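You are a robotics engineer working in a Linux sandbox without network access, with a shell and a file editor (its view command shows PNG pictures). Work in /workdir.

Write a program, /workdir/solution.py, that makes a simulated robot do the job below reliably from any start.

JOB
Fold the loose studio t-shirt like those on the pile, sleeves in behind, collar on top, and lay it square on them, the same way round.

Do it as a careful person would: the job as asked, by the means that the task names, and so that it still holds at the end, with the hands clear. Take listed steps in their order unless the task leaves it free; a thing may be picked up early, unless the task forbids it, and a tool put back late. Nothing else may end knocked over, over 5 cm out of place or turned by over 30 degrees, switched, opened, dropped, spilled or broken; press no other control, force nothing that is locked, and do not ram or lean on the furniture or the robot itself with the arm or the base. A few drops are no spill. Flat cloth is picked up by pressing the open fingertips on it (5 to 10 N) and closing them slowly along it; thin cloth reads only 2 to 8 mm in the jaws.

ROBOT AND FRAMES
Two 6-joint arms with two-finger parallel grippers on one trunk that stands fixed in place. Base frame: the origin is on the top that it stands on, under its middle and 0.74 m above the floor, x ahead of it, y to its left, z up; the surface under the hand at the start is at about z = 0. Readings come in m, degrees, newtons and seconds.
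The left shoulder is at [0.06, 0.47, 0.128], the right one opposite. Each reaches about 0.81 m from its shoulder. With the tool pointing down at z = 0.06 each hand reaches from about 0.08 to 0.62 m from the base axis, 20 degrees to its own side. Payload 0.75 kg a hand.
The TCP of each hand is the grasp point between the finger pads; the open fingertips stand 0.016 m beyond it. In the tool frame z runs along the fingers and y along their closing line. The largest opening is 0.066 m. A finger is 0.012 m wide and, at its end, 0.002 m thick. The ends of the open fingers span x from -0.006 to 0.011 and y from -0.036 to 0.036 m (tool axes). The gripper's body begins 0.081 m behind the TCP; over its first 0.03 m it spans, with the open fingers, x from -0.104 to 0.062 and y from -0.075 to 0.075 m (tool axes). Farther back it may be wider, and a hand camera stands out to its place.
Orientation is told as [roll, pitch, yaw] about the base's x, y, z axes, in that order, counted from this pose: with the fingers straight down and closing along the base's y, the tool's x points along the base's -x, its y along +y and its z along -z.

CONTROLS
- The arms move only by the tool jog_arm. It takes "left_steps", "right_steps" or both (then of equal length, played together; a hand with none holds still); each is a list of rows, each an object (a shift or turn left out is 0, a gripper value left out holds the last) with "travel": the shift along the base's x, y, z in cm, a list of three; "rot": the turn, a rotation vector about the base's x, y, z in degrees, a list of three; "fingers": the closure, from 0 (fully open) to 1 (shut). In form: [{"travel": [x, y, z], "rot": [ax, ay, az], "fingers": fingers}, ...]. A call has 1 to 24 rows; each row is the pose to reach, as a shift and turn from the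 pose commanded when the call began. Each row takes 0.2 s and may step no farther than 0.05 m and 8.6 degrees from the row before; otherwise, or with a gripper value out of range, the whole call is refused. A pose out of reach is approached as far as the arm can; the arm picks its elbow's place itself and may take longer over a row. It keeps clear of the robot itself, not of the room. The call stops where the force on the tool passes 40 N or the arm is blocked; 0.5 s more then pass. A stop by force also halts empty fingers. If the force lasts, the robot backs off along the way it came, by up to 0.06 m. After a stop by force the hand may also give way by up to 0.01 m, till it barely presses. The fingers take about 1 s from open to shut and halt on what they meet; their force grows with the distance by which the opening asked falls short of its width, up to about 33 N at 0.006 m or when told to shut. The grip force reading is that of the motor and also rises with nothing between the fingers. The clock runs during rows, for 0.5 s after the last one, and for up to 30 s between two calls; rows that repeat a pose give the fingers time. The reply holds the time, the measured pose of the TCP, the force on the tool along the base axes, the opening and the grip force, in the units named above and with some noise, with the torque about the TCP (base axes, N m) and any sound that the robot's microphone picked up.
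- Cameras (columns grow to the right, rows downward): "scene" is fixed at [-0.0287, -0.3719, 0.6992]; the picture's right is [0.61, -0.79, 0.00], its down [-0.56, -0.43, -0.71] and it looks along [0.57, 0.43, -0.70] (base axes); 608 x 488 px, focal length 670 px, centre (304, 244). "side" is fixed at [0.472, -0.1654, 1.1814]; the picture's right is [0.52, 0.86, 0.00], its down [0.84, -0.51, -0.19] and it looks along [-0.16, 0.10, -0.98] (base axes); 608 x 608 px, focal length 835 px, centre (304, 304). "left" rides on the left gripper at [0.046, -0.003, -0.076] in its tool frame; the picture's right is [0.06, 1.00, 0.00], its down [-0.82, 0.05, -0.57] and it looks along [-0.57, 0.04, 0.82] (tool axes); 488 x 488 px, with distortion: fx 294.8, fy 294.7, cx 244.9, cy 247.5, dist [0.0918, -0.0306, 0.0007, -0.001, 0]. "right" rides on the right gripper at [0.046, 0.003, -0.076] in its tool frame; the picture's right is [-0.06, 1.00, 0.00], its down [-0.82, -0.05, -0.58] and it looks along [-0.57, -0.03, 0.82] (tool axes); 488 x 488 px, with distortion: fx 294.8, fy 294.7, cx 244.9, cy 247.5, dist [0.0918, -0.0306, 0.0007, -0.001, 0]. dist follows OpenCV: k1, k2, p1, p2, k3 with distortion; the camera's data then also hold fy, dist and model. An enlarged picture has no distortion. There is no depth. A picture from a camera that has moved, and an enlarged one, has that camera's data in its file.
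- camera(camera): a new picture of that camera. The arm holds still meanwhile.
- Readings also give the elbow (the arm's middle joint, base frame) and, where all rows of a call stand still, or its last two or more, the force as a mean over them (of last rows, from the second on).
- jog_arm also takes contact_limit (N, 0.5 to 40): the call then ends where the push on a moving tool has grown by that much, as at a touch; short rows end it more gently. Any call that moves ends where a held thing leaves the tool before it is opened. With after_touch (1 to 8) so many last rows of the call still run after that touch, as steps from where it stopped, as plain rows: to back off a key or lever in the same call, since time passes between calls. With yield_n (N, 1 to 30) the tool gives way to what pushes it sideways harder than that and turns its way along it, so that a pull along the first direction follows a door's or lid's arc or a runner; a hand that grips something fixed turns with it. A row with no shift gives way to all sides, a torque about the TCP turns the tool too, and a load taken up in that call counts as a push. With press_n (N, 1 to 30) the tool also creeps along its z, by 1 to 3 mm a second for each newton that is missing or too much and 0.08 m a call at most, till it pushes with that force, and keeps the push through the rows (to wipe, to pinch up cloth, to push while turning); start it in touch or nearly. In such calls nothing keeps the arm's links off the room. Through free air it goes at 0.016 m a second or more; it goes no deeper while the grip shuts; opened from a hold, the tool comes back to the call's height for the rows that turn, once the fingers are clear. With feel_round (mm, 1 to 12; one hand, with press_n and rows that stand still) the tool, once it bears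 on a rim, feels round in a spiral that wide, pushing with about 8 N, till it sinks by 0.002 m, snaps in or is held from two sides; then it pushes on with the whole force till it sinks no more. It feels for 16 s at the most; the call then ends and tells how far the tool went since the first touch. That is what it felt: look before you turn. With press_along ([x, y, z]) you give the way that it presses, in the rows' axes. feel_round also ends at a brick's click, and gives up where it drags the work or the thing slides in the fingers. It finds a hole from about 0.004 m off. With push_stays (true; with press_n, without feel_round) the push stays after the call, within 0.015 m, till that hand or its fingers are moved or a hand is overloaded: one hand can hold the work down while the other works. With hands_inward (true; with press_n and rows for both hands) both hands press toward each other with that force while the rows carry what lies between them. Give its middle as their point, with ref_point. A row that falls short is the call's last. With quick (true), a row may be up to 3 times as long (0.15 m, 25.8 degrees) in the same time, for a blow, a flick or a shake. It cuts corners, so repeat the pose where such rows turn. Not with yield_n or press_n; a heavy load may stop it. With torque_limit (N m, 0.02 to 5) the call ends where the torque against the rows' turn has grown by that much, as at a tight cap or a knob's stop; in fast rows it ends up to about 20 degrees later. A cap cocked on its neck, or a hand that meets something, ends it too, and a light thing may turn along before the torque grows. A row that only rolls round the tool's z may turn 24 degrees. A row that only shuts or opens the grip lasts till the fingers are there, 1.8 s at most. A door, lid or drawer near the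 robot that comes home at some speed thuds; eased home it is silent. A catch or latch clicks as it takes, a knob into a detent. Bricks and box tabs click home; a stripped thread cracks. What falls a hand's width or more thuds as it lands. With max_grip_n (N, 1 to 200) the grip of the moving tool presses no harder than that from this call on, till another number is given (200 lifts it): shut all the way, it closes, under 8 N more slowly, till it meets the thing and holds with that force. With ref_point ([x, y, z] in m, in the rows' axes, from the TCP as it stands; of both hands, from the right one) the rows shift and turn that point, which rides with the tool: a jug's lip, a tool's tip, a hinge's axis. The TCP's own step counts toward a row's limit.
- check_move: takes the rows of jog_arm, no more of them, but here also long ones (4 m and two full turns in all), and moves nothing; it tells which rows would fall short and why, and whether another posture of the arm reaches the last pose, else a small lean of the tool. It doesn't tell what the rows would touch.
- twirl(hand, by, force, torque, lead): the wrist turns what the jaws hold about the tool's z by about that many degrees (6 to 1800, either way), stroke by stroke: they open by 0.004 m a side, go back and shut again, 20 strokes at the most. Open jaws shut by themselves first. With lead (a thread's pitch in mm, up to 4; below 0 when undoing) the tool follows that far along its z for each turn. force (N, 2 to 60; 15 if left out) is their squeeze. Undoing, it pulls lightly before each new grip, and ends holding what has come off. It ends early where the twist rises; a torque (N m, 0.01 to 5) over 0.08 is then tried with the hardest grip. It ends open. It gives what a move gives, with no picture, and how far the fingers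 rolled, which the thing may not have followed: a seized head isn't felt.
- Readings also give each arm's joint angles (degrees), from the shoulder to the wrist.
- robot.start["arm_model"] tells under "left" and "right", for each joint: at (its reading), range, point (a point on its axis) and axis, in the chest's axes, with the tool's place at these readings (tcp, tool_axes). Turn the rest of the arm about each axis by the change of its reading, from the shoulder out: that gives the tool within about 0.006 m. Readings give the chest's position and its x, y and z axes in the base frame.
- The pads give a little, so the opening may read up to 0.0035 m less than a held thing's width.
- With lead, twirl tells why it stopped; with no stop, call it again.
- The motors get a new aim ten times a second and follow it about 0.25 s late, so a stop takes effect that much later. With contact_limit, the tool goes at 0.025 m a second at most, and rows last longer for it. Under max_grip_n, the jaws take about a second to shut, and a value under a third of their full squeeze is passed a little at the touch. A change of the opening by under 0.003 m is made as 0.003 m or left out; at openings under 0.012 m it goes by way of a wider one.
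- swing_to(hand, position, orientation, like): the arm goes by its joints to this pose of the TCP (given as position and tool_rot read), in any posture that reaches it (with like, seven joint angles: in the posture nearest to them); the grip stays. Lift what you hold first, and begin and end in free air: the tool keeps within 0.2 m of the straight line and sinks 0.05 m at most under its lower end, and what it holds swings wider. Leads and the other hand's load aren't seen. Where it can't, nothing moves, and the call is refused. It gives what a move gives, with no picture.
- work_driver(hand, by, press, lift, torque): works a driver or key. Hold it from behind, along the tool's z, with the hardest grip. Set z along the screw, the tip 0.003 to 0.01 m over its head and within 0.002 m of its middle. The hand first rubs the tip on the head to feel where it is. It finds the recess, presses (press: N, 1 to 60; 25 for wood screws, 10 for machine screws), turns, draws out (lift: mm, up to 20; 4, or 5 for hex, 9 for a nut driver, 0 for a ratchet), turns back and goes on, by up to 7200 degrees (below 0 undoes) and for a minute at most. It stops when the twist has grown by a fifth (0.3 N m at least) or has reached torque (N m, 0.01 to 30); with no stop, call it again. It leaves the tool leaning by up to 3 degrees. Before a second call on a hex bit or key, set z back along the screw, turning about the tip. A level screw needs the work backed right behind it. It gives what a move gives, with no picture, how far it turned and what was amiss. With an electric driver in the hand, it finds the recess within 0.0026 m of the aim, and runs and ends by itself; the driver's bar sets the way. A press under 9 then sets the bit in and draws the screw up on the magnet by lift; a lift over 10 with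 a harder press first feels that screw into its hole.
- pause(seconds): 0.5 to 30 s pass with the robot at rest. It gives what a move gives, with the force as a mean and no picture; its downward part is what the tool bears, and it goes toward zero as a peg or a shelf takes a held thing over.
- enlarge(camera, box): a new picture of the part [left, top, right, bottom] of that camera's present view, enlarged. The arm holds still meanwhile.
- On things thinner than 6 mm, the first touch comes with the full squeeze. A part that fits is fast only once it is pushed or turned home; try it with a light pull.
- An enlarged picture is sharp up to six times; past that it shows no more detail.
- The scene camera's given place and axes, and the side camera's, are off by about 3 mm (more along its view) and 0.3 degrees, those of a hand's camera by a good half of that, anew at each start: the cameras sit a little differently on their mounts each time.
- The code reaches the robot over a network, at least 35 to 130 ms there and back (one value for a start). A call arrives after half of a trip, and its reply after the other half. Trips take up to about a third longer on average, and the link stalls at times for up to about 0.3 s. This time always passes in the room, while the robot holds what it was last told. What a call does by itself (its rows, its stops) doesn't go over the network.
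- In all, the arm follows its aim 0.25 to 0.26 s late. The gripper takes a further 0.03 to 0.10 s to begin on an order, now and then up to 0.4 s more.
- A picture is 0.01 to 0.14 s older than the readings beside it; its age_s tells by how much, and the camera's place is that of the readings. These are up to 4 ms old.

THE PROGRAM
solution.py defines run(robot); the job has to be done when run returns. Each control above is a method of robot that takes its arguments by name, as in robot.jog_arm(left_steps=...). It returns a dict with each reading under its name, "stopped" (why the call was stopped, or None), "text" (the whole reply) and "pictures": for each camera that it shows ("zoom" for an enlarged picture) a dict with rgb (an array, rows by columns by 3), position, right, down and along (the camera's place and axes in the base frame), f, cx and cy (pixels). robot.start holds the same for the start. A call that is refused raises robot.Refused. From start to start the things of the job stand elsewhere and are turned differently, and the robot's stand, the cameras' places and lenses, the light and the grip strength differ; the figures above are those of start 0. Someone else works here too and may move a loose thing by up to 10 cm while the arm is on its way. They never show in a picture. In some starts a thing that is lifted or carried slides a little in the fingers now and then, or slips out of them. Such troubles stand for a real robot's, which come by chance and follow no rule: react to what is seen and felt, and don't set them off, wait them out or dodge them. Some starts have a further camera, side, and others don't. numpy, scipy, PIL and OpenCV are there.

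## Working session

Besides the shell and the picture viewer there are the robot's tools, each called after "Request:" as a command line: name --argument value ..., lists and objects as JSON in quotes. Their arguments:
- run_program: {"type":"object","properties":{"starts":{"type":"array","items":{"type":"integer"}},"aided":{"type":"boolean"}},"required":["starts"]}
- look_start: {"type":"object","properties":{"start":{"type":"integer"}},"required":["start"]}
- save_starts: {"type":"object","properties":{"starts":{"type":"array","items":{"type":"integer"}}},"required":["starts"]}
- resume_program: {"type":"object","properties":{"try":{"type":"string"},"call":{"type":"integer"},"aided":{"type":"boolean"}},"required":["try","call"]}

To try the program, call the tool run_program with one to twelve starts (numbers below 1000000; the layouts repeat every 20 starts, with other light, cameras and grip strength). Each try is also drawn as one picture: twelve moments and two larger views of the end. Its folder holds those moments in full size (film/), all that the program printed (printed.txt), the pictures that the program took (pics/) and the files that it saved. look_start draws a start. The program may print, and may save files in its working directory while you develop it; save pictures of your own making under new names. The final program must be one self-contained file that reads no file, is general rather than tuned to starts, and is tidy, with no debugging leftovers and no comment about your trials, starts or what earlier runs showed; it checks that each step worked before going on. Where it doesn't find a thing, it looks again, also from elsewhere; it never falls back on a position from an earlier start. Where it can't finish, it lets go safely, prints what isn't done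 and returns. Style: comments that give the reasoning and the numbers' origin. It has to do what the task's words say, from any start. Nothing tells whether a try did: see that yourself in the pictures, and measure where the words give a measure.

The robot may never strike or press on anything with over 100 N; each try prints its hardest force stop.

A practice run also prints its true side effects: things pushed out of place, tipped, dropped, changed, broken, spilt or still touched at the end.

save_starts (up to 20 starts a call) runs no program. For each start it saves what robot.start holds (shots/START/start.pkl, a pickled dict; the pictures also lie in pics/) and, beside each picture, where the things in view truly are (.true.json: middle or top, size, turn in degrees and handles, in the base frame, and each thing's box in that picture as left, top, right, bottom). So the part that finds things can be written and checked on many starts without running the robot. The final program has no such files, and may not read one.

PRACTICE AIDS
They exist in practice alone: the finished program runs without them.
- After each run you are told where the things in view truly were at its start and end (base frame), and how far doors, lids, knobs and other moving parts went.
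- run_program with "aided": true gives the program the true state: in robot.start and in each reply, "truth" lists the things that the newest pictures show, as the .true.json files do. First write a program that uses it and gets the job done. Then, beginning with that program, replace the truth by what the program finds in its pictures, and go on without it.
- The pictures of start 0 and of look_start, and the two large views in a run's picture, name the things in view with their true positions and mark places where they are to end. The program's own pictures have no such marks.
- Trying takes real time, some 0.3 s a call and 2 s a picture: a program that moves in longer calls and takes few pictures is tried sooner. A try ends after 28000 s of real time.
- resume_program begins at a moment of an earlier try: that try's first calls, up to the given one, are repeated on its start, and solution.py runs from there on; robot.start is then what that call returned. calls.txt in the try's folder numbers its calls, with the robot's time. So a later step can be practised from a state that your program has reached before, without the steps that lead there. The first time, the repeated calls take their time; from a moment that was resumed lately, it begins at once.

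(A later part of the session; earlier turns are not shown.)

View /workdir/view/m.png

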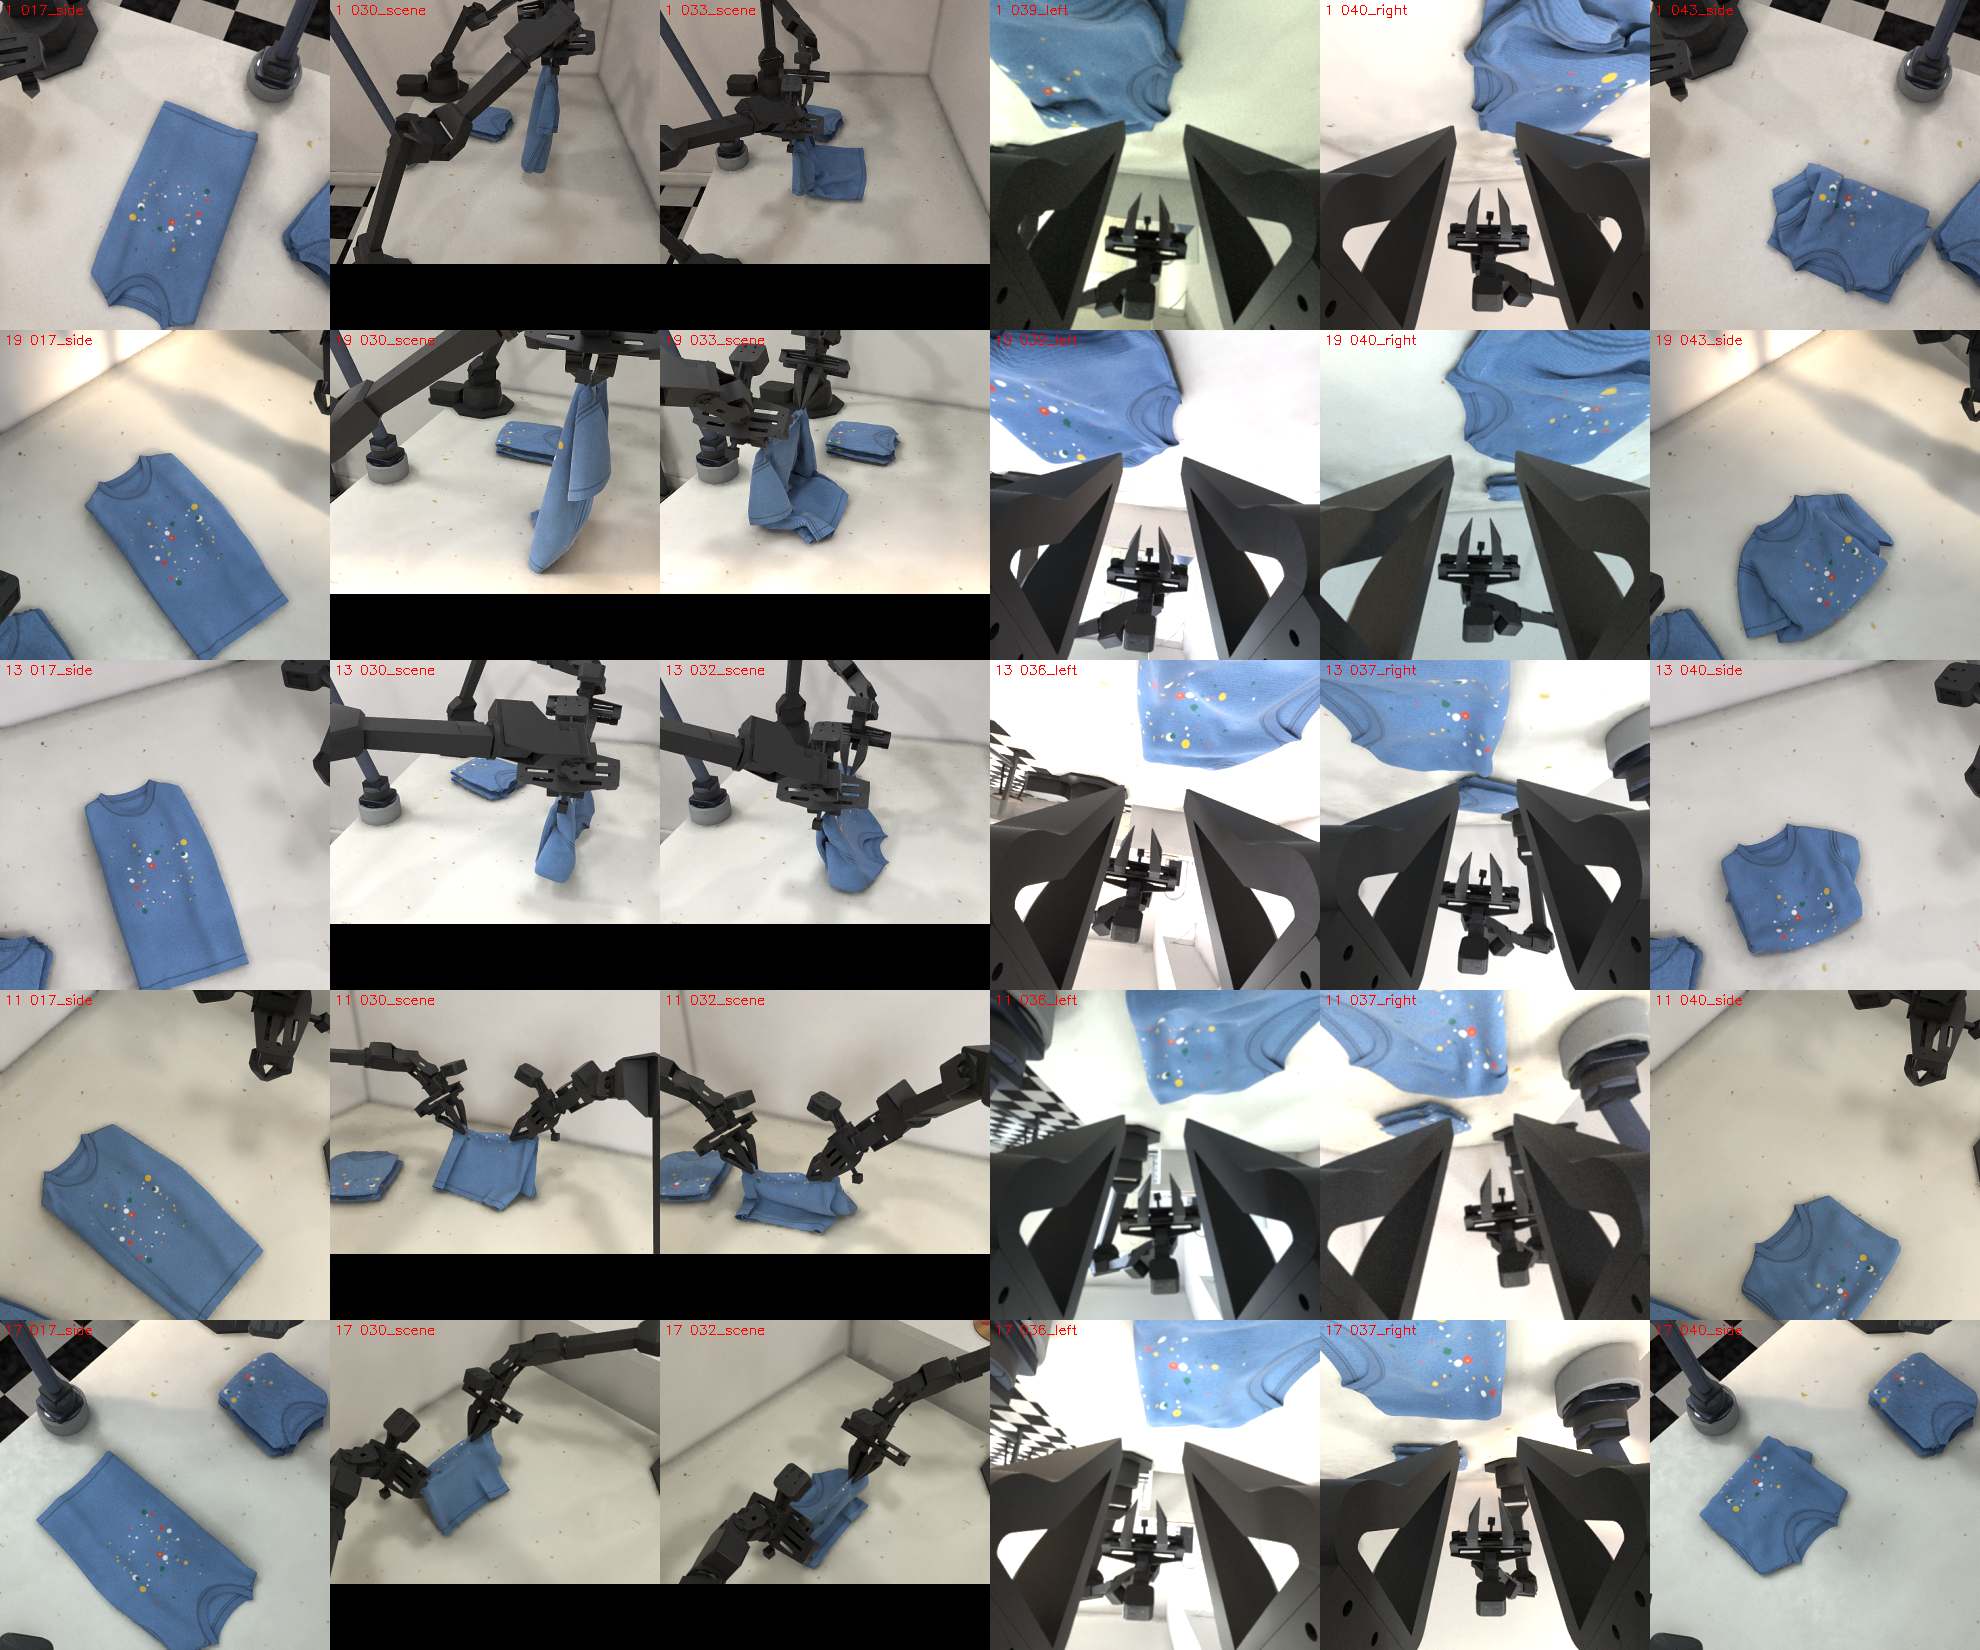

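```bash
cd /workdir; ls; ls dev; cat dev/mk.sh; cat dev/lib0.py dev/lib1.py dev/lib2.py
```

```text
__pycache__
dev
ov.py
ov2.py
ov3.py
pics
runs
shots
solution.py
start0
view
common.py
e1.py
e2.py
e3.py
e4.py
e5.py
e6.py
grid.py
lib0.py
lib1.py
lib2.py
mk.sh
mont.py
t1.py
top.py
#!/bin/bash
cd /workdir/dev; cat "$@" > /workdir/solution.py; python3 -m py_compile /workdir/solution.py && echo built; date
import time, pickle
import numpy as np, cv2
from scipy.spatial.transform import Rotation as Rot, Slerp
np.set_printoptions(precision=4, suppress=True, linewidth=200)
R0 = np.diag([-1., 1., -1.])
H = ('left', 'right')
def rpy(r, p, y): return Rot.from_euler('xyz', [r, p, y], degrees=True).as_matrix() @ R0
def rv(v): return Rot.from_rotvec(v, degrees=True).as_matrix()
def tool(yaw=0, lean=0, toward=0):
    """fingers lean by `lean` degrees toward the compass direction `toward`"""
    t = np.radians(toward)
    return rv(lean * np.array([np.sin(t), -np.cos(t), 0])) @ rpy(0, 0, yaw)
class Bot:
    def __init__(s, robot):
        s.r = robot; s.last = robot.start; s.t0 = time.time()
        s.cp = {h: s.pos(h) for h in H}; s.cR = {h: s.rot(h) for h in H}
        s.log = []
    def pos(s, h): return np.array(s.last[h + '_position'], float)
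    def rot(s, h): return rpy(*s.last[h + '_tool_rot'])
    def show(s, tag=''):
        l = s.last
        print(f"[{tag}] clock {l['clock']} stopped {l['stopped']}")
        for h in H:
            print('   ', h, 'p', s.pos(h), 'cmd-p', s.cp[h] - s.pos(h), 'rot', l[h + '_tool_rot'], 'F', l[h + '_contact_force'], 'w', l[h + '_grip_width'], 'gf', l[h + '_grasp_force'])
    def rows(s, path, **kw):
        """path: {hand: [(p,R,f)...]}"""
        n = len(next(iter(path.values())))
        for a in range(0, n, 24):
            args = {}
            for h, P in path.items():
                L = []
                for p, R, f in P[a:a + 24]:
                    row = {'travel': [float(x) for x in (p - s.cp[h]) * 100], 'rot': [float(x) for x in Rot.from_matrix(R @ s.cR[h].T).as_rotvec(degrees=True)]}
                    if f is not None: row['fingers'] = float(f)
                    L.append(row)
                args[h + '_steps'] = L
            s.last = s.r.jog_arm(**args, **kw)
            for h, P in path.items():
                s.cp[h], s.cR[h] = P[a:a + 24][-1][:2]
            if s.last['stopped']:
                print('STOP', s.last['stopped'])
                for h in path: s.cp[h], s.cR[h] = s.pos(h), s.rot(h)
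                return False
        return True
    def move(s, step=0.04, **tg):
        """tg: hand=[(p,R,f), ...] waypoints"""
        kw = {k: tg.pop(k) for k in list(tg) if k not in H}
        tg = {h: (w if isinstance(w, list) else [w]) for h, w in tg.items()}
        path = {h: [] for h in tg}
        cur = {h: (s.cp[h], s.cR[h]) for h in tg}
        for i in range(len(next(iter(tg.values())))):
            n = 1; W = {}
            for h in tg:
                p, R, f = tg[h][i]
                p = cur[h][0] if p is None else np.array(p, float); R = cur[h][1] if R is None else R
                W[h] = (p, R, f)
                ang = np.degrees(Rot.from_matrix(R @ cur[h][1].T).magnitude())
                n = max(n, int(np.ceil(np.linalg.norm(p - cur[h][0]) / step - 1e-6)), int(np.ceil(ang / 8.3)))
            for h in tg:
                p, R, f = W[h]
                d = Rot.from_matrix(R @ cur[h][1].T).as_rotvec(degrees=True)
                for k in range(1, n + 1):
                    path[h].append((cur[h][0] + (p - cur[h][0]) * k / n, rv(d * k / n) @ cur[h][1], f))
                cur[h] = (p, R)
        return s.rows(path, **kw)
    def fingers(s, vals, hands=H, **kw):
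        return s.rows({h: [(s.cp[h], s.cR[h], v) for v in vals] for h in hands}, **kw)
    def pic(s, cam):
        r = s.r.camera(camera=cam)
        s.picreply = r
        return r['pictures'][cam]
def truth(rep):
    return rep.get('truth')
SH = {'left': np.array([0.06, 0.47, 0.128]), 'right': np.array([0.06, -0.47, 0.128])}
L1, L2, L3 = 0.3058, 0.300, 0.1997
def unit(v): return v / np.linalg.norm(v)
def margin(h, p, R):
    """>0 if comfortably reachable (m)"""
    W = p - L3 * R[:, 2] - SH[h]
    d = np.linalg.norm(W); r = np.hypot(*W[:2])
    if d > L1 + L2 - 1e-4: return 0.58 - d
    if d < 0.1: return d - 0.2
    el = np.arctan2(W[2], r)
    a1 = el + np.arccos((L1**2 + d*d - L2**2) / (2*L1*d))
    e = np.r_[np.cos(a1) * W[:2] / r, np.sin(a1)] * L1
    f = unit(W - e)
    pitch = np.degrees(np.arccos(np.clip(f @ R[:, 2], -1, 1)))
    return min(0.58 - d, (115 - pitch) * 0.003, (np.degrees(a1) - 13) * 0.005, r - 0.12)
def ease(h, p, R):
    """lean the tool away from its shoulder as little as reach needs"""
    d = p - SH[h]; ax = unit(np.array([d[1], -d[0], 0]))
    best = None
    for a in range(0, 91, 2):
        Q = rv(a * ax) @ R; m = margin(h, p, Q)
        if m >= 0: return Q
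        if best is None or m > best[0]: best = (m, Q)
    print('no reach', h, p, best[0]); return best[1]
def pinch_pose(h, xy, yaw, z=0.002, leans=range(-44, 45, 4), dys=range(-60, 61, 5), prefer=0):
    best = None
    for dy in dys:
        for lean in leans:
            R = tool(yaw + dy, lean, yaw + dy)
            p = np.r_[xy, z] - 0.016 * R[:, 2]
            m = min(margin(h, p, R), margin(h, p + [0, 0, 0.03], R))
            c = abs(dy) * 2 + abs(lean - prefer) + max(0, -m) * 1e4
            if best is None or c < best[0]: best = (c, p, R, dy, lean, m)
    print('pinch', h, xy, 'dyaw %d lean %d margin %.3f' % best[3:])
    return best[1], best[2]
def closure(w): return float(np.clip(1 - w / 0.066, 0, 1))
def notes(b): return [l for l in b.last['text'].split('\n') if not l.startswith(('left_','right_','chest','clock','left joints','right joints'))]
def settle(b, tg, n=1, z=True):
    for _ in range(n):
        mv = {}
        for h, p in tg.items():
            e = p - b.pos(h)
            if not z: e[2] = 0
            mv[h] = (b.cp[h] + e, None, None)
        b.move(**mv)
def pinch(b, G, w=0.05, force=7, nrows=6):
    """G: hand -> (p,R) at contact"""
    f = closure(w); up = np.array([0, 0, 1.])
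    b.move(**{h: [(p + 0.06 * up, ease(h, p + 0.06 * up, R), f), (p + 0.018 * up, R, f)] for h, (p, R) in G.items()}); b.show('near'); print(notes(b))
    settle(b, {h: p + 0.012 * up for h, (p, R) in G.items()}); b.show('settled')
    for h in G: b.pic(h)
    b.fingers([f] * 6, hands=list(G), press_n=force, press_along=[0, 0, -1]); b.show('press'); print(notes(b))
    ok = b.fingers(list(np.linspace(f, 1, nrows + 1)[1:]) + [1], hands=list(G), press_n=force, press_along=[0, 0, -1]); print(notes(b))
    if not ok: b.fingers([1, 1], hands=list(G))
    b.show('closed')
def shirt_truth(rep):
    return [t for t in rep['truth'] if 'own_corners' in t][0]
def pile_truth(rep):
    return sorted([t for t in rep['truth'] if 'size' in t], key=lambda t: t['centre'][2])
def dirs(deg):
    t = np.radians(deg); return np.array([np.cos(t), np.sin(t), 0]), np.array([-np.sin(t), np.cos(t), 0])
UP = np.array([0, 0, 1.])
class Bot2(Bot):
    def __init__(s, robot):
        super().__init__(robot); s.bias = {h: np.zeros(3) for h in H}
    def go(s, L, step=0.03, learn=True, tag=None):
        """L: list of {hand:(p,R,f)}; targets are where the readings should end up"""
        hs = list(L[0])
        ok = s.move(step=step, **{h: [(w[h][0] + s.bias[h], w[h][1], w[h][2]) for w in L] for h in hs})
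        n = notes(s)
        if n: print(n)
        if tag: print(f"[{tag}] t={s.last['clock']}", *[f"{h} p={s.pos(h)} err={np.round((s.pos(h)-L[-1][h][0])*1000)} w={s.last[h+'_grip_width']}" for h in hs])
        if learn and ok and not n:
            for h in hs: s.bias[h] = s.cp[h] - s.pos(h)
        return ok
    def pinch(s, G, w=0.05, force=7, pics=False):
        f = closure(w); hs = list(G)
        s.go([{h: (p + 0.07 * UP, ease(h, p + 0.07 * UP, R), f) for h, (p, R) in G.items()}, {h: (p + 0.035 * UP, R, f) for h, (p, R) in G.items()}], 0.04)
        s.go([{h: (p + 0.012 * UP, R, f) for h, (p, R) in G.items()}], tag='near')
        if pics:
            for h in hs: s.pic(h)
        s.fingers([f] * 5, hands=hs, press_n=force, press_along=[0, 0, -1])
        ws = [x for x in (0.054, 0.042, 0.03, 0.018) if x < w - 0.006]
        ok = s.fingers([closure(x) for x in ws] + [1], hands=hs, press_n=force, press_along=[0, 0, -1])
        if not ok: s.fingers([1], hands=hs)
        print(f"[pinched] t={s.last['clock']}", *[f"{h} err={np.round((s.pos(h)-G[h][0])*1000)} w={s.last[h+'_grip_width']} gf={s.last[h+'_grasp_force']}" for h in hs])
        if pics:
            for h in hs: s.pic(h)
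        for h in hs: s.bias[h] = s.cp[h] - s.pos(h) + [0, 0, 0.01]
        return {h: s.pos(h) for h in hs}
def report(b, C, th, tag):
    u, v = dirs(th); T = shirt_truth(b.picreply)
    f = lambda q: '(%d %d %d)' % tuple(np.round(1000 * np.array([(np.array(q) - C) @ u, (np.array(q) - C) @ v, q[2]])))
    print(tag, 'top', T['top_z'], 'open', T['lies_open'], 'corners', *map(f, T['corners']), 'own', *map(f, T['own_corners']), 'neck', f(T['neck']))
    return T
def side_folds(b, T, C, th, hrev=0.195, pics=False):
    c = np.array(T['own_corners']); c[:, 2] = 0
    o = (c[0] + c[1]) / 2; v = unit(c[0] - c[1] + c[3] - c[2]); yaw = np.degrees(np.arctan2(-v[0], v[1])); u, v = dirs(yaw)
    UA = {'left': 0.016, 'right': 0.358}
    G = {h: pinch_pose(h, (o + UA[h] * u + 0.09 * v)[:2], yaw) for h in H}
    got = b.pinch(G, 0.05)
    dz = {h: got[h][2] - G[h][0][2] for h in H}
    def at(C, th, lat, z, f=None, stretch=0.003):
        u, v = dirs(th); out = {}
        for h in H:
            R = rv([0, 0, th - yaw]) @ G[h][1]
            p = C + (UA[h] - 0.195 + stretch * (1 if h == 'right' else -1)) * u + lat * v + (z + dz[h]) * UP - 0.016 * (R[:, 2] * [1, 1, 0])
            out[h] = (p, ease(h, p, R), f)
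        return out
    C0 = o + 0.195 * u
    b.go([at(C0 + (C - C0) * k, yaw + (th - yaw) * k, 0.09 - 0.05 * k, z) for k, z in [(0, 0.06), (0.3, 0.15), (0.6, 0.23), (0.85, 0.29), (1, 0.335)]], 0.04, tag='hang')
    b.go([at(C, th, 0.0, 0.30), at(C, th, -0.07, hrev + 0.025)], tag='pre')
    b.go([at(C, th, -0.095, hrev)], tag='rev')
    b.go([at(C, th, -0.045, 0.155), at(C, th, 0.0, 0.11), at(C, th, 0.04, 0.065)], tag='mid')
    b.go([at(C, th, 0.072, 0.028)], tag='down', learn=False)
    b.fingers([closure(0.025)])
    b.go([at(C, th, 0.082, 0.06), at(C, th, 0.082, 0.12)], 0.04)
def park(b):
    b.go([dict(left=(np.array([0.25, 0.25, 0.25]), tool(-60), 0), right=(np.array([0.3, -0.35, 0.25]), tool(30), 0))], 0.045)
SG = {'left': 1, 'right': -1}
def cross_grip(b, M, th, half, lean, w, z=0.005, force=7, pics=False):
    u, v = dirs(th); G = {}
    for h in H:
        R = tool(th - 90 * SG[h], lean, th - 90 * SG[h])
        G[h] = (M + SG[h] * half * v + z * UP - 0.016 * R[:, 2], R)
        print(h, 'margin %.3f' % margin(h, *G[h]))
    b.pinch(G, w, force, pics)
    def at(D, th2, lon, z, f=None):
        u, v = dirs(th2); out = {}
        for h in H:
            R = rv([0, 0, th2 - th]) @ G[h][1]
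            p = D + lon * u + SG[h] * (half + 0.003) * v + z * UP - 0.016 * (R[:, 2] * [1, 1, 0])
            out[h] = (p, ease(h, p, R), f)
        return out
    return at
def let_go(b, w=0.03, extra=np.zeros(3)):
    b.fingers([closure(w)])
    b.go([{h: (b.pos(h) - 0.03 * b.cR[h][:, 2] + 0.02 * UP + extra, b.cR[h], None) for h in H}, {h: (b.pos(h) - 0.08 * b.cR[h][:, 2] + 0.06 * UP + extra, b.cR[h], None) for h in H}], 0.04)
CENTRES = [[0.431, -0.164], [0.427, -0.1], [0.302, -0.11], [0.431, -0.099], [0.379, -0.144], [0.42, -0.084], [0.32, -0.099], [0.412, -0.194], [0.369, -0.095], [0.426, -0.149], [0.42, -0.146], [0.427, -0.15], [0.37, -0.194], [0.398, -0.153], [0.392, -0.082], [0.349, -0.095], [0.35, -0.132], [0.423, -0.089], [0.457, -0.147], [0.433, -0.141]]
def layout(T): return int(np.argmin(np.linalg.norm(np.array(CENTRES) - T['centre'][:2], axis=1)))
```

```bash
cd /workdir; cat dev/e5.py; echo ------; cat dev/e6.py; echo -----; cat dev/common.py; echo ----; cat dev/grid.py; echo ---; cat dev/mont.py; echo; cat dev/top.py
```

```text
def run(robot):
    b = Bot(robot); b.move(right=([0.25,-0.05,0.2],tool(75,10,75),0))
    th = -16; u, v = dirs(th)
    E = np.array([0.328, 0.146, 0])
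    h = 'left'
    R = tool(th, 0, 0)
    G = {h: (E - 0.02 * v + 0.006 * UP - 0.016 * R[:, 2], R)}
    pinch(b, G, 0.066)
    b.pic(h)
    P = np.array([0.308, 0.332, 0]); u2, v2 = dirs(-21)
    R2 = tool(-21, 30, -111)
    b.move(step=0.03, left=[(G[h][0] + 0.05 * UP + 0.02 * v, R2, None), (P - 0.12 * v2 + 0.12 * UP, R2, None)]); b.show('lift')
    b.pic('side'); b.pic('right')
    b.move(step=0.03, left=[(P + 0.11 * UP, R2, None)]); b.show('mid')
    b.pic('side'); b.pic('right')
    b.move(step=0.03, left=[(P + 0.06 * v2 + 0.1 * UP, R2, None), (P + 0.08 * v2 + 0.075 * UP, R2, None)]); b.show('end')
    b.pic('right')
    b.fingers([0.5] * 3, hands=[h])
    b.move(left=[(b.cp[h] + 0.03 * v2 + 0.04 * UP, None, None), (P + 0.22 * UP + 0.03 * u2, tool(-21, -30, -21), 0)])
    b.pic('left')
    print(shirt_truth(b.picreply))
    b.pic('right')
------
def run(robot):
    b = Bot2(robot)
    T = shirt_truth(robot.start); k = layout(T)
    var = {1: 'A', 19: 'B', 13: 'C', 11: 'D', 16: 'A', 8: 'B', 15: 'C', 17: 'D'}[k]; print('variant', var)
    C = np.array([0.32, -0.09, 0]); th = 0; u, v = dirs(th)
    side_folds(b, T, C, th)
    park(b); b.pic('side'); T = report(b, C, th, 'strip')
    N = np.array(T['neck']); N[2] = 0
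    D = np.array([0.33, -0.05, 0])
    def shot(): b.pic('scene')
    if var in 'AB':
        at = cross_grip(b, N - 0.012 * u, th, 0.068, 42, 0.05, z=0.003, pics=True)
        N = N - 0.012 * u
        b.go([at(N, th, 0, 0.06)], tag='lift')
        if var == 'A':
            b.go([at(N, th, -0.03, 0.2), at(D, th, 0.09, 0.39)], 0.04, tag='hang'); shot()
            b.go([at(D, th, 0.04, 0.36), at(D, th, -0.07, 0.24)], tag='pre')
        else:
            b.go([at(N, th, 0.0, 0.2), at(D, th, 0.13, 0.34)], 0.04, tag='hang'); shot()
            b.go([at(D, th, -0.03, 0.345), at(D, th, -0.1, 0.3), at(D, th, -0.11, 0.24)], tag='pre')
        b.go([at(D, th, -0.105, 0.2)], tag='rev'); shot()
        b.go([at(D, th, -0.04, 0.17), at(D, th, 0.03, 0.11)], tag='mid'); shot()
        b.go([at(D, th, 0.075, 0.035)], tag='down', learn=False)
        let_go(b, extra=0.01 * u)
    else:
        M = N - 0.2 * u
        at = cross_grip(b, M, th, 0.055, 45, 0.06, z=0.008, pics=True)
        b.go([at(M, th, 0, 0.06)], tag='lift')
        if var == 'C':
            b.go([at(D, th, 0.12, 0.2)], tag='hang'); shot()
            b.go([at(D, th, 0.06, 0.195), at(D, th, -0.0, 0.16)], tag='mid'); shot()
            b.go([at(D, th, -0.06, 0.09), at(D, th, -0.09, 0.04)], tag='down', learn=False)
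        else:
            b.go([at(D, th, 0.05, 0.08), at(D, th, 0.14, 0.12)], tag='hang'); shot()
            b.go([at(D, th, -0.02, 0.12)], tag='mid'); shot()
            b.go([at(D, th, -0.12, 0.1), at(D, th, -0.17, 0.04)], tag='down', learn=False)
        let_go(b)
    b.pic('left'); b.pic('right')
    park(b); b.pic('side'); report(b, D, th, 'packet')
-----
import pickle,json,cv2,numpy as np,glob,os
np.set_printoptions(precision=4, suppress=True, linewidth=200)
def load(i):
    s=pickle.load(open(f'/workdir/shots/{i}/start.pkl','rb'))
    sh=None;piles={}
    for c in s['pictures']:
        for t in json.load(open(f'/workdir/shots/{i}/pics/000_{c}.true.json'))['things']:
            if 'own_corners' in t: sh=t
            elif 'size' in t: piles[t['centre'][2]]=t
    return s,sh,[piles[k] for k in sorted(piles)]
def loadpic(f):
    p=json.load(open(f[:-4]+'.json'))
    p={k:(np.array(v) if isinstance(v,list) else v) for k,v in p.items()}
    p['rgb']=cv2.imread(f)[:,:,::-1].copy(); return p
def frame(sh):
    c=np.array(sh['own_corners'])[:,:2]; n=np.array(sh['neck'][:2])
    o=(c[0]+c[1])/2; d=(c[0]-c[1])+(c[3]-c[2]); v=d/np.linalg.norm(d); u=np.array([v[1],-v[0]])
    return o,u,v
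def project(p,X):
    R=np.array([p['right'],p['down'],p['along']]); Y=(X-p['position'])@R.T
    x,y=Y[...,0]/Y[...,2],Y[...,1]/Y[...,2]
    if 'dist' in p:
        k1,k2,p1,p2,k3=p['dist']; r2=np.minimum(x*x+y*y,2.2); g=1+k1*r2+k2*r2*r2+k3*r2**3
        x,y=x*g+2*p1*x*y+p2*(r2+2*x*x),y*g+p1*(r2+2*y*y)+2*p2*x*y
    out=np.stack([x*p['f']+p['cx'],y*p.get('fy',p['f'])+p['cy']],-1)
    out[Y[...,2]<=0.01]=-1000
    return out
def ortho(p,o,u,v,ur,vr,res=0.001,z=0.002):
    a=np.arange(ur[1],ur[0],-res); b=np.arange(vr[1],vr[0],-res)
    A,B=np.meshgrid(a,b,indexing='ij')
    X=np.concatenate([o+A[...,None]*u+B[...,None]*v,np.full(A.shape+(1,),z)],-1)
    m=project(p,X).astype(np.float32)-0.5
    return cv2.remap(p['rgb'],m[...,0],m[...,1],cv2.INTER_CUBIC)
----
# grid.py runprefix size cols gain pattern-index specs: cam:k (k-th picture of that camera after the start; negative from the end)
import sys,glob,cv2,numpy as np,os
pre=sys.argv[1]; size=int(sys.argv[2]); starts=sys.argv[3].split(','); specs=sys.argv[4:]
rows=[]
for s in starts:
    run=f'/workdir/runs/{pre}_start{s}'; row=[]
    for sp in specs:
        cam,k=sp.split(':'); fs=[f for f in sorted(glob.glob(f'{run}/pics/*_{cam}.png')) if not os.path.basename(f).startswith('000')]
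        c=np.zeros((size,size,3),np.uint8)
        try:
            im=cv2.imread(fs[int(k)]); h,w=im.shape[:2]; q=size/max(h,w)
            im=cv2.resize(im,(int(w*q),int(h*q)),interpolation=cv2.INTER_AREA); im=np.clip(im*1.3,0,255).astype(np.uint8); c[:im.shape[0],:im.shape[1]]=im
            cv2.putText(c,s+' '+os.path.basename(fs[int(k)])[:-4],(4,14),0,0.45,(0,0,255),1)
        except IndexError: pass
        row.append(c)
    rows.append(np.hstack(row))
cv2.imwrite('/workdir/view/m.png',np.vstack(rows))
---
import sys,cv2,numpy as np,glob,os
def mont(files,out,cols=4,size=480,gain=1.3):
    ims=[]
    for f in files:
        im=cv2.imread(f); h,w=im.shape[:2]; s=size/max(h,w)
        im=cv2.resize(im,(int(w*s),int(h*s)),interpolation=cv2.INTER_AREA if s<1 else cv2.INTER_CUBIC)
        im=np.clip(im*gain,0,255).astype(np.uint8)
        c=np.zeros((size,size,3),np.uint8); c[:im.shape[0],:im.shape[1]]=im
        cv2.putText(c,os.path.basename(f)[:-4],(4,18),0,0.55,(0,255,255),2); ims.append(c)
    while len(ims)%cols: ims.append(np.zeros_like(ims[0]))
    cv2.imwrite(out,np.vstack([np.hstack(ims[i:i+cols]) for i in range(0,len(ims),cols)]))
if __name__=='__main__':
    run=sorted(glob.glob(f'/workdir/runs/{sys.argv[1]}*'))[-1]
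    cols=int(sys.argv[2]); size=int(sys.argv[3])
    files=[]
    for pat in sys.argv[4:] or ['*']:
        files+=sorted(glob.glob(f'{run}/pics/{pat}.png')) if '/' not in pat else sorted(glob.glob(f'{run}/{pat}'))
    if not sys.argv[4:]: files=[f for f in files if not os.path.basename(f).startswith('000')]
    mont(files,'/workdir/view/m.png',cols,size); print(len(files))

# usage: top.py cx cy yawdeg half z files...
from common import *
import sys
def topview(f,cx,cy,yaw,half,z,res=0.001):
    p=loadpic(f); t=np.radians(yaw); u=np.array([np.cos(t),np.sin(t)]); v=np.array([-u[1],u[0]])
    im=ortho(p,np.array([cx,cy]),u,v,(-half,half),(-half,half),res,z)[:,:,::-1]
    im=np.clip(im*1.3,0,255).astype(np.uint8); n=int(round(2*half/res)); im=im[:n,:n].copy()
    for k in np.arange(-0.3,0.31,0.05):
        q=int(round((half-k)/res))
        if 0<=q<n: im[:,q]=im[:,q]*0.8; im[q]=im[q]*0.8
    cv2.putText(im,f.split('/')[-3][4:]+' '+os.path.basename(f)[:-4],(4,16),0,0.5,(0,0,255),1)
    return im
if __name__=='__main__':
    a=[float(x) for x in sys.argv[1:6]]
    cv2.imwrite('/workdir/view/m.png',np.hstack([topview(f,*a) for f in sys.argv[6:]]))
```

```bash
cd /workdir; python3 dev/grid.py 007 400 13,11,17 scene:0 scene:1 side:-1 left:-1; ls runs/007_start13 runs/007_start13/pics
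```

```text
runs/007_start13:
calls.txt
film
film.png
pics
printed.txt
solution.py

runs/007_start13/pics:
000_left.json
000_left.png
000_right.json
000_right.png
000_scene.json
000_scene.png
000_side.json
000_side.png
017_side.json
017_side.png
021_left.json
021_left.png
022_right.json
022_right.png
026_left.json
026_left.png
027_right.json
027_right.png
030_scene.json
030_scene.png
032_scene.json
032_scene.png
036_left.json
036_left.png
037_right.json
037_right.png
040_side.json
040_side.png
```

View /workdir/view/m.png

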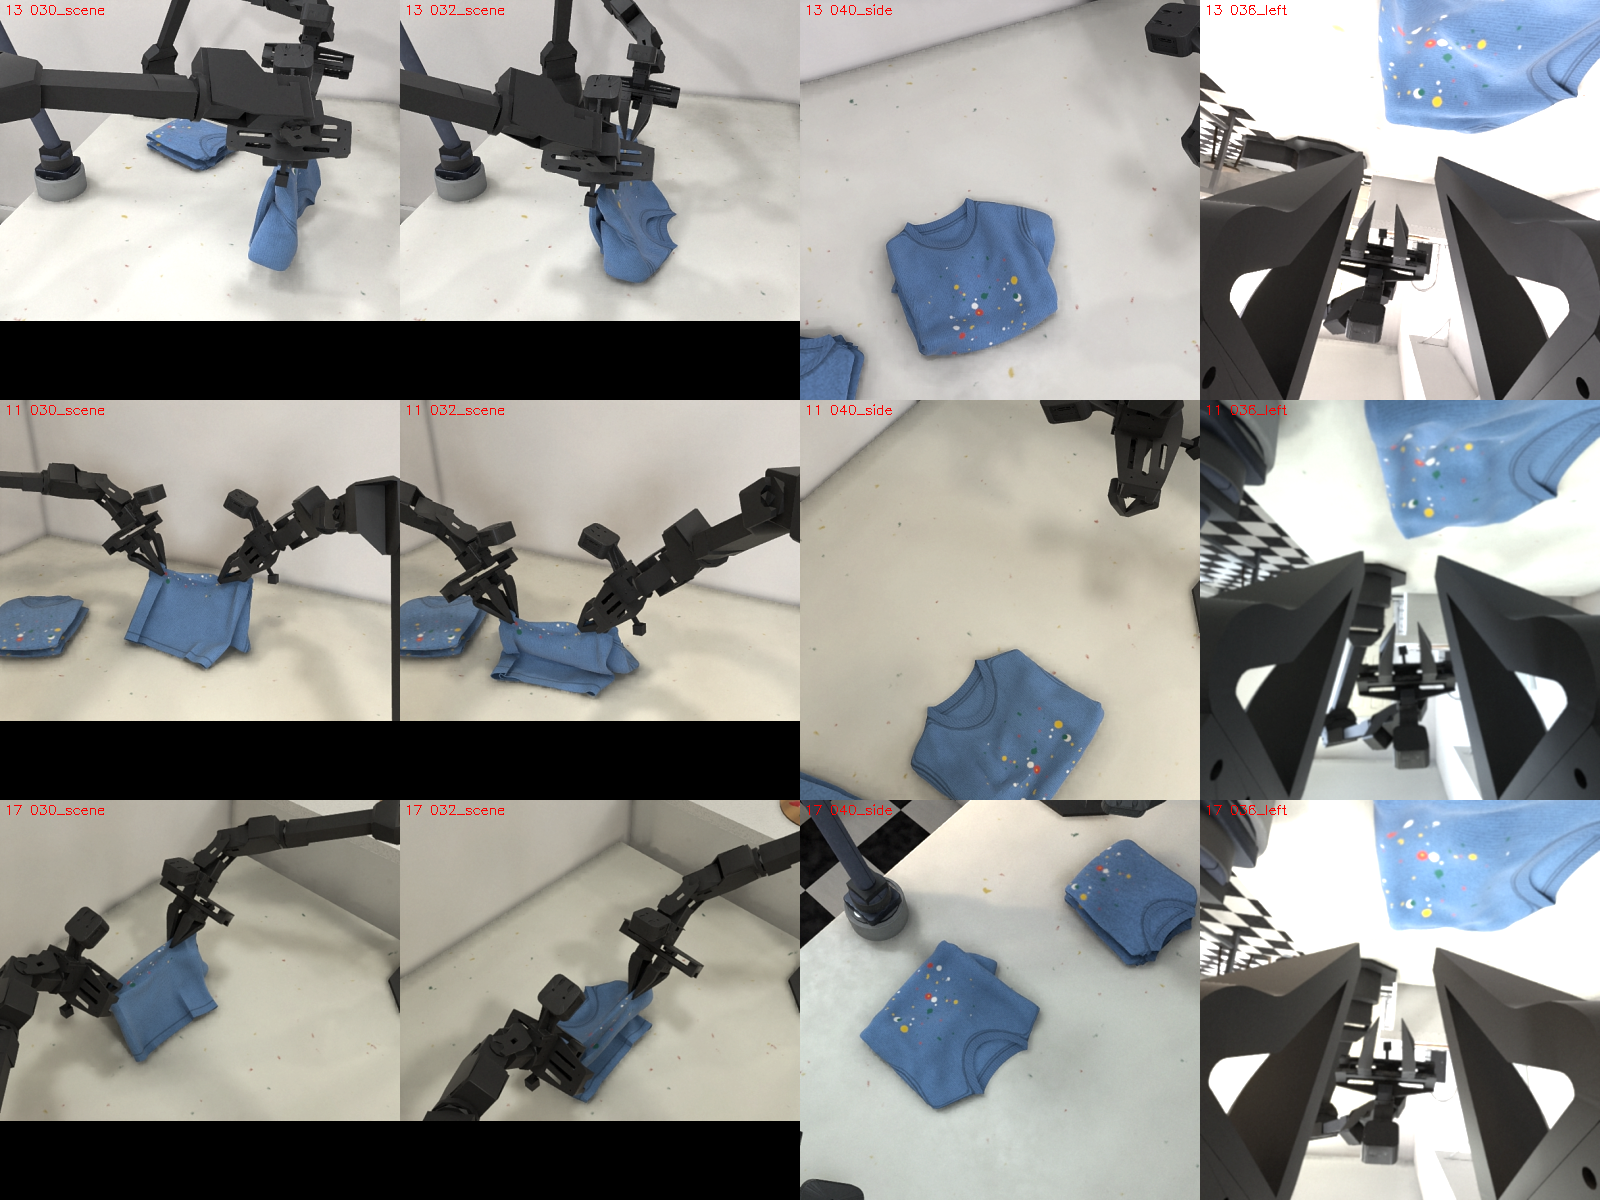

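View /workdir/start0/pics/000_side.png

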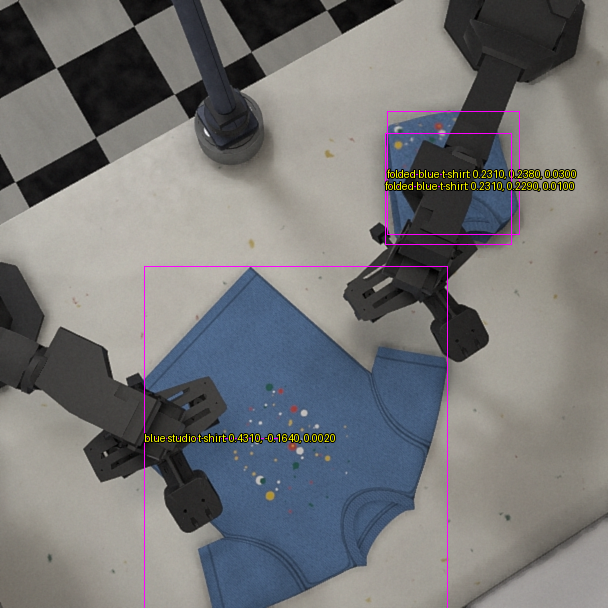

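```bash
cd /workdir; for s in 13 11 17 15 1; do echo == $s; grep -E "pinched|strip|packet" runs/007_start$s/printed.txt | cut -c1-260; done; cat dev/e4.py; ls runs/005*/pics runs/006*/pics | grep png | tr '\n' ' '; python3 dev/mont.py 005 4 400 '*'
```

```text
== 13
[pinched] t=9.4 left err=[ 1. -5.  1.] w=0.0034 gf=19.4 right err=[1. 3. 4.] w=0.0036 gf=26.6
strip top 0.026 open 0.63 corners (178 91 13) (-185 96 26) (-194 -89 2) (166 -92 9) own (-183 72 2) (-189 -54 2) (87 5 1) (109 5 1) neck (188 3 2)
[pinched] t=40.5 left err=[-1. -3. -1.] w=0.0064 gf=22.2 right err=[-0.  3.  4.] w=0.008 gf=4.2
packet top 0.052 open 0.4 corners (-105 98 20) (-111 -99 30) (39 -141 5) (68 105 15) own (34 95 4) (23 -72 12) (15 -92 1) (8 15 5) neck (87 15 2)
== 11
[pinched] t=12.3 left err=[ 1. -3. -1.] w=0.0067 gf=5.0 right err=[3. 1. 7.] w=0.0035 gf=24.1
strip top 0.027 open 0.66 corners (160 101 1) (-196 79 13) (-193 -103 2) (171 -100 10) own (-191 43 2) (-186 -69 2) (79 -10 1) (112 -14 1) neck (189 6 2)
[pinched] t=38.7 left err=[-3. -3.  6.] w=0.007 gf=21.8 right err=[ 3.  1. -2.] w=0.0075 gf=3.0
packet top 0.055 open 0.37 corners (-27 107 11) (-202 78 37) (-182 -131 16) (-28 -119 9) own (-170 47 1) (-124 -67 1) (-112 -27 14) (-76 18 1) neck (-2 -15 2)
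== 17
[pinched] t=7.6 left err=[-0.  0.  0.] w=0.0029 gf=33.2 right err=[4. 6. 6.] w=0.0036 gf=32.7
strip top 0.023 open 0.66 corners (176 93 19) (-188 89 13) (-194 -105 8) (163 -107 7) own (-183 45 2) (-190 -72 2) (91 -11 1) (114 -18 1) neck (187 5 2)
[pinched] t=31.2 left err=[-2. -3.  3.] w=0.006 gf=32.9 right err=[ 0.  2. -1.] w=0.0036 gf=32.8
packet top 0.043 open 0.38 corners (-13 101 14) (-194 86 21) (-190 -119 20) (-25 -122 10) own (-134 63 1) (-128 -69 1) (-87 -30 14) (-58 -6 1) neck (1 -10 2)
== 15
[pinched] t=8.1 left err=[ 0. -1. -1.] w=0.0033 gf=33.6 right err=[4. 5. 4.] w=0.0035 gf=21.4
strip top 0.033 open 0.64 corners (181 78 22) (-192 95 4) (-194 -96 2) (168 -95 8) own (-189 54 2) (-190 -62 2) (88 7 1) (120 -2 1) neck (189 8 2)
[pinched] t=32.6 left err=[-1. -3.  6.] w=0.0062 gf=25.4 right err=[1. 2. 3.] w=0.0042 gf=32.8
packet top 0.049 open 0.42 corners (36 140 10) (-128 86 22) (-116 -115 2) (65 -102 15) own (7 77 5) (12 -85 5) (23 -67 2) (35 51 4) neck (85 12 2)
== 1
[pinched] t=8.4 left err=[ 0. -2.  2.] w=0.004 gf=27.1 right err=[5. 3. 4.] w=0.0033 gf=33.2
strip top 0.03 open 0.61 corners (168 99 16) (-190 99 15) (-201 -92 7) (153 -97 12) own (-191 82 2) (-197 -48 2) (81 -7 1) (114 -7 3) neck (182 4 2)
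[pinched] t=36.0 left err=[ 4. -3.  8.] w=0.0029 gf=10.8 right err=[2. 2. 7.] w=0.0026 gf=15.1
packet top 0.046 open 0.4 corners (-78 137 8) (-85 -97 17) (79 -115 9) (100 120 2) own (98 109 2) (69 -84 2) (-2 -134 1) (19 95 5) neck (94 2 6)
def run(robot):
    b = Bot(robot)
    th = -20; u, v = dirs(th)
    C = np.array([0.32, -0.09, 0]) + 0.02 * v - 0.009 * u
    S = {'left': 1, 'right': -1}; half = 0.068
    G = {}
    for h in H:
        R = tool(th - 90 * S[h], 40, th - 90 * S[h])
        G[h] = (C + S[h] * half * v + 0.006 * UP - 0.016 * R[:, 2], R)
        print(h, margin(h, *G[h]))
    pinch(b, G, 0.055)
    for h in H: b.pic(h)
    def at(C, th2, lon, z, f=None):
        u, v = dirs(th2); out = {}
        for h in H:
            R = rv([0, 0, th2 - th]) @ G[h][1]
            p = C + lon * u + S[h] * (half + 0.003) * v + z * UP - 0.016 * (R[:, 2] + UP)
            out[h] = (p, ease(h, p, R), f)
        return out
    def go(L, step=0.03):
        b.move(step=step, **{h: [w[h] for w in L] for h in H}); print(notes(b))
    def sync():
        pass
    go([at(C, th, 0, 0.1)]); b.show('lift'); b.pic('scene'); b.pic('side')
    D = np.array([0.33, 0.04, 0]); th2 = -21
    go([at(C, th, 0, 0.25), at(D, th2, 0.11, 0.26)], 0.035); b.show('hang')
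    b.pic('scene'); b.pic('side')
    go([at(D, th2, 0.10, 0.22), at(D, th2, 0.05, 0.18), at(D, th2, 0.0, 0.13)]); b.show('mid')
    b.pic('scene'); b.pic('side')
    go([at(D, th2, -0.05, 0.08), at(D, th2, -0.09, 0.04)]); b.show('down')
    b.pic('scene'); b.pic('side')
    b.fingers([closure(0.03)] * 3); b.show('open')
    b.move(**{h: [(b.cp[h] - 0.04 * b.cR[h][:, 2] + 0.02 * UP, None, None), (b.cp[h] - 0.1 * b.cR[h][:, 2] + 0.06 * UP, None, None)] for h in H})
    for h in H: b.pic(h)
    b.move(left=([0.25, 0.3, 0.25], tool(-60), 0), right=([0.3, -0.35, 0.25], tool(0), 0))
    b.pic('scene'); b.pic('side')
    print(shirt_truth(b.picreply))
034_side.png 038_left.png 039_right.png 043_left.png 044_right.png 046_scene.png 047_side.png 049_scene.png 050_side.png 052_scene.png 053_side.png 055_scene.png 056_side.png 059_left.png 060_right.png 063_scene.png 064_side.png 067_side.png 072_left.png 076_left.png 079_side.png 080_right.png 082_side.png 083_right.png 085_right.png 089_left.png 090_right.png 17
```

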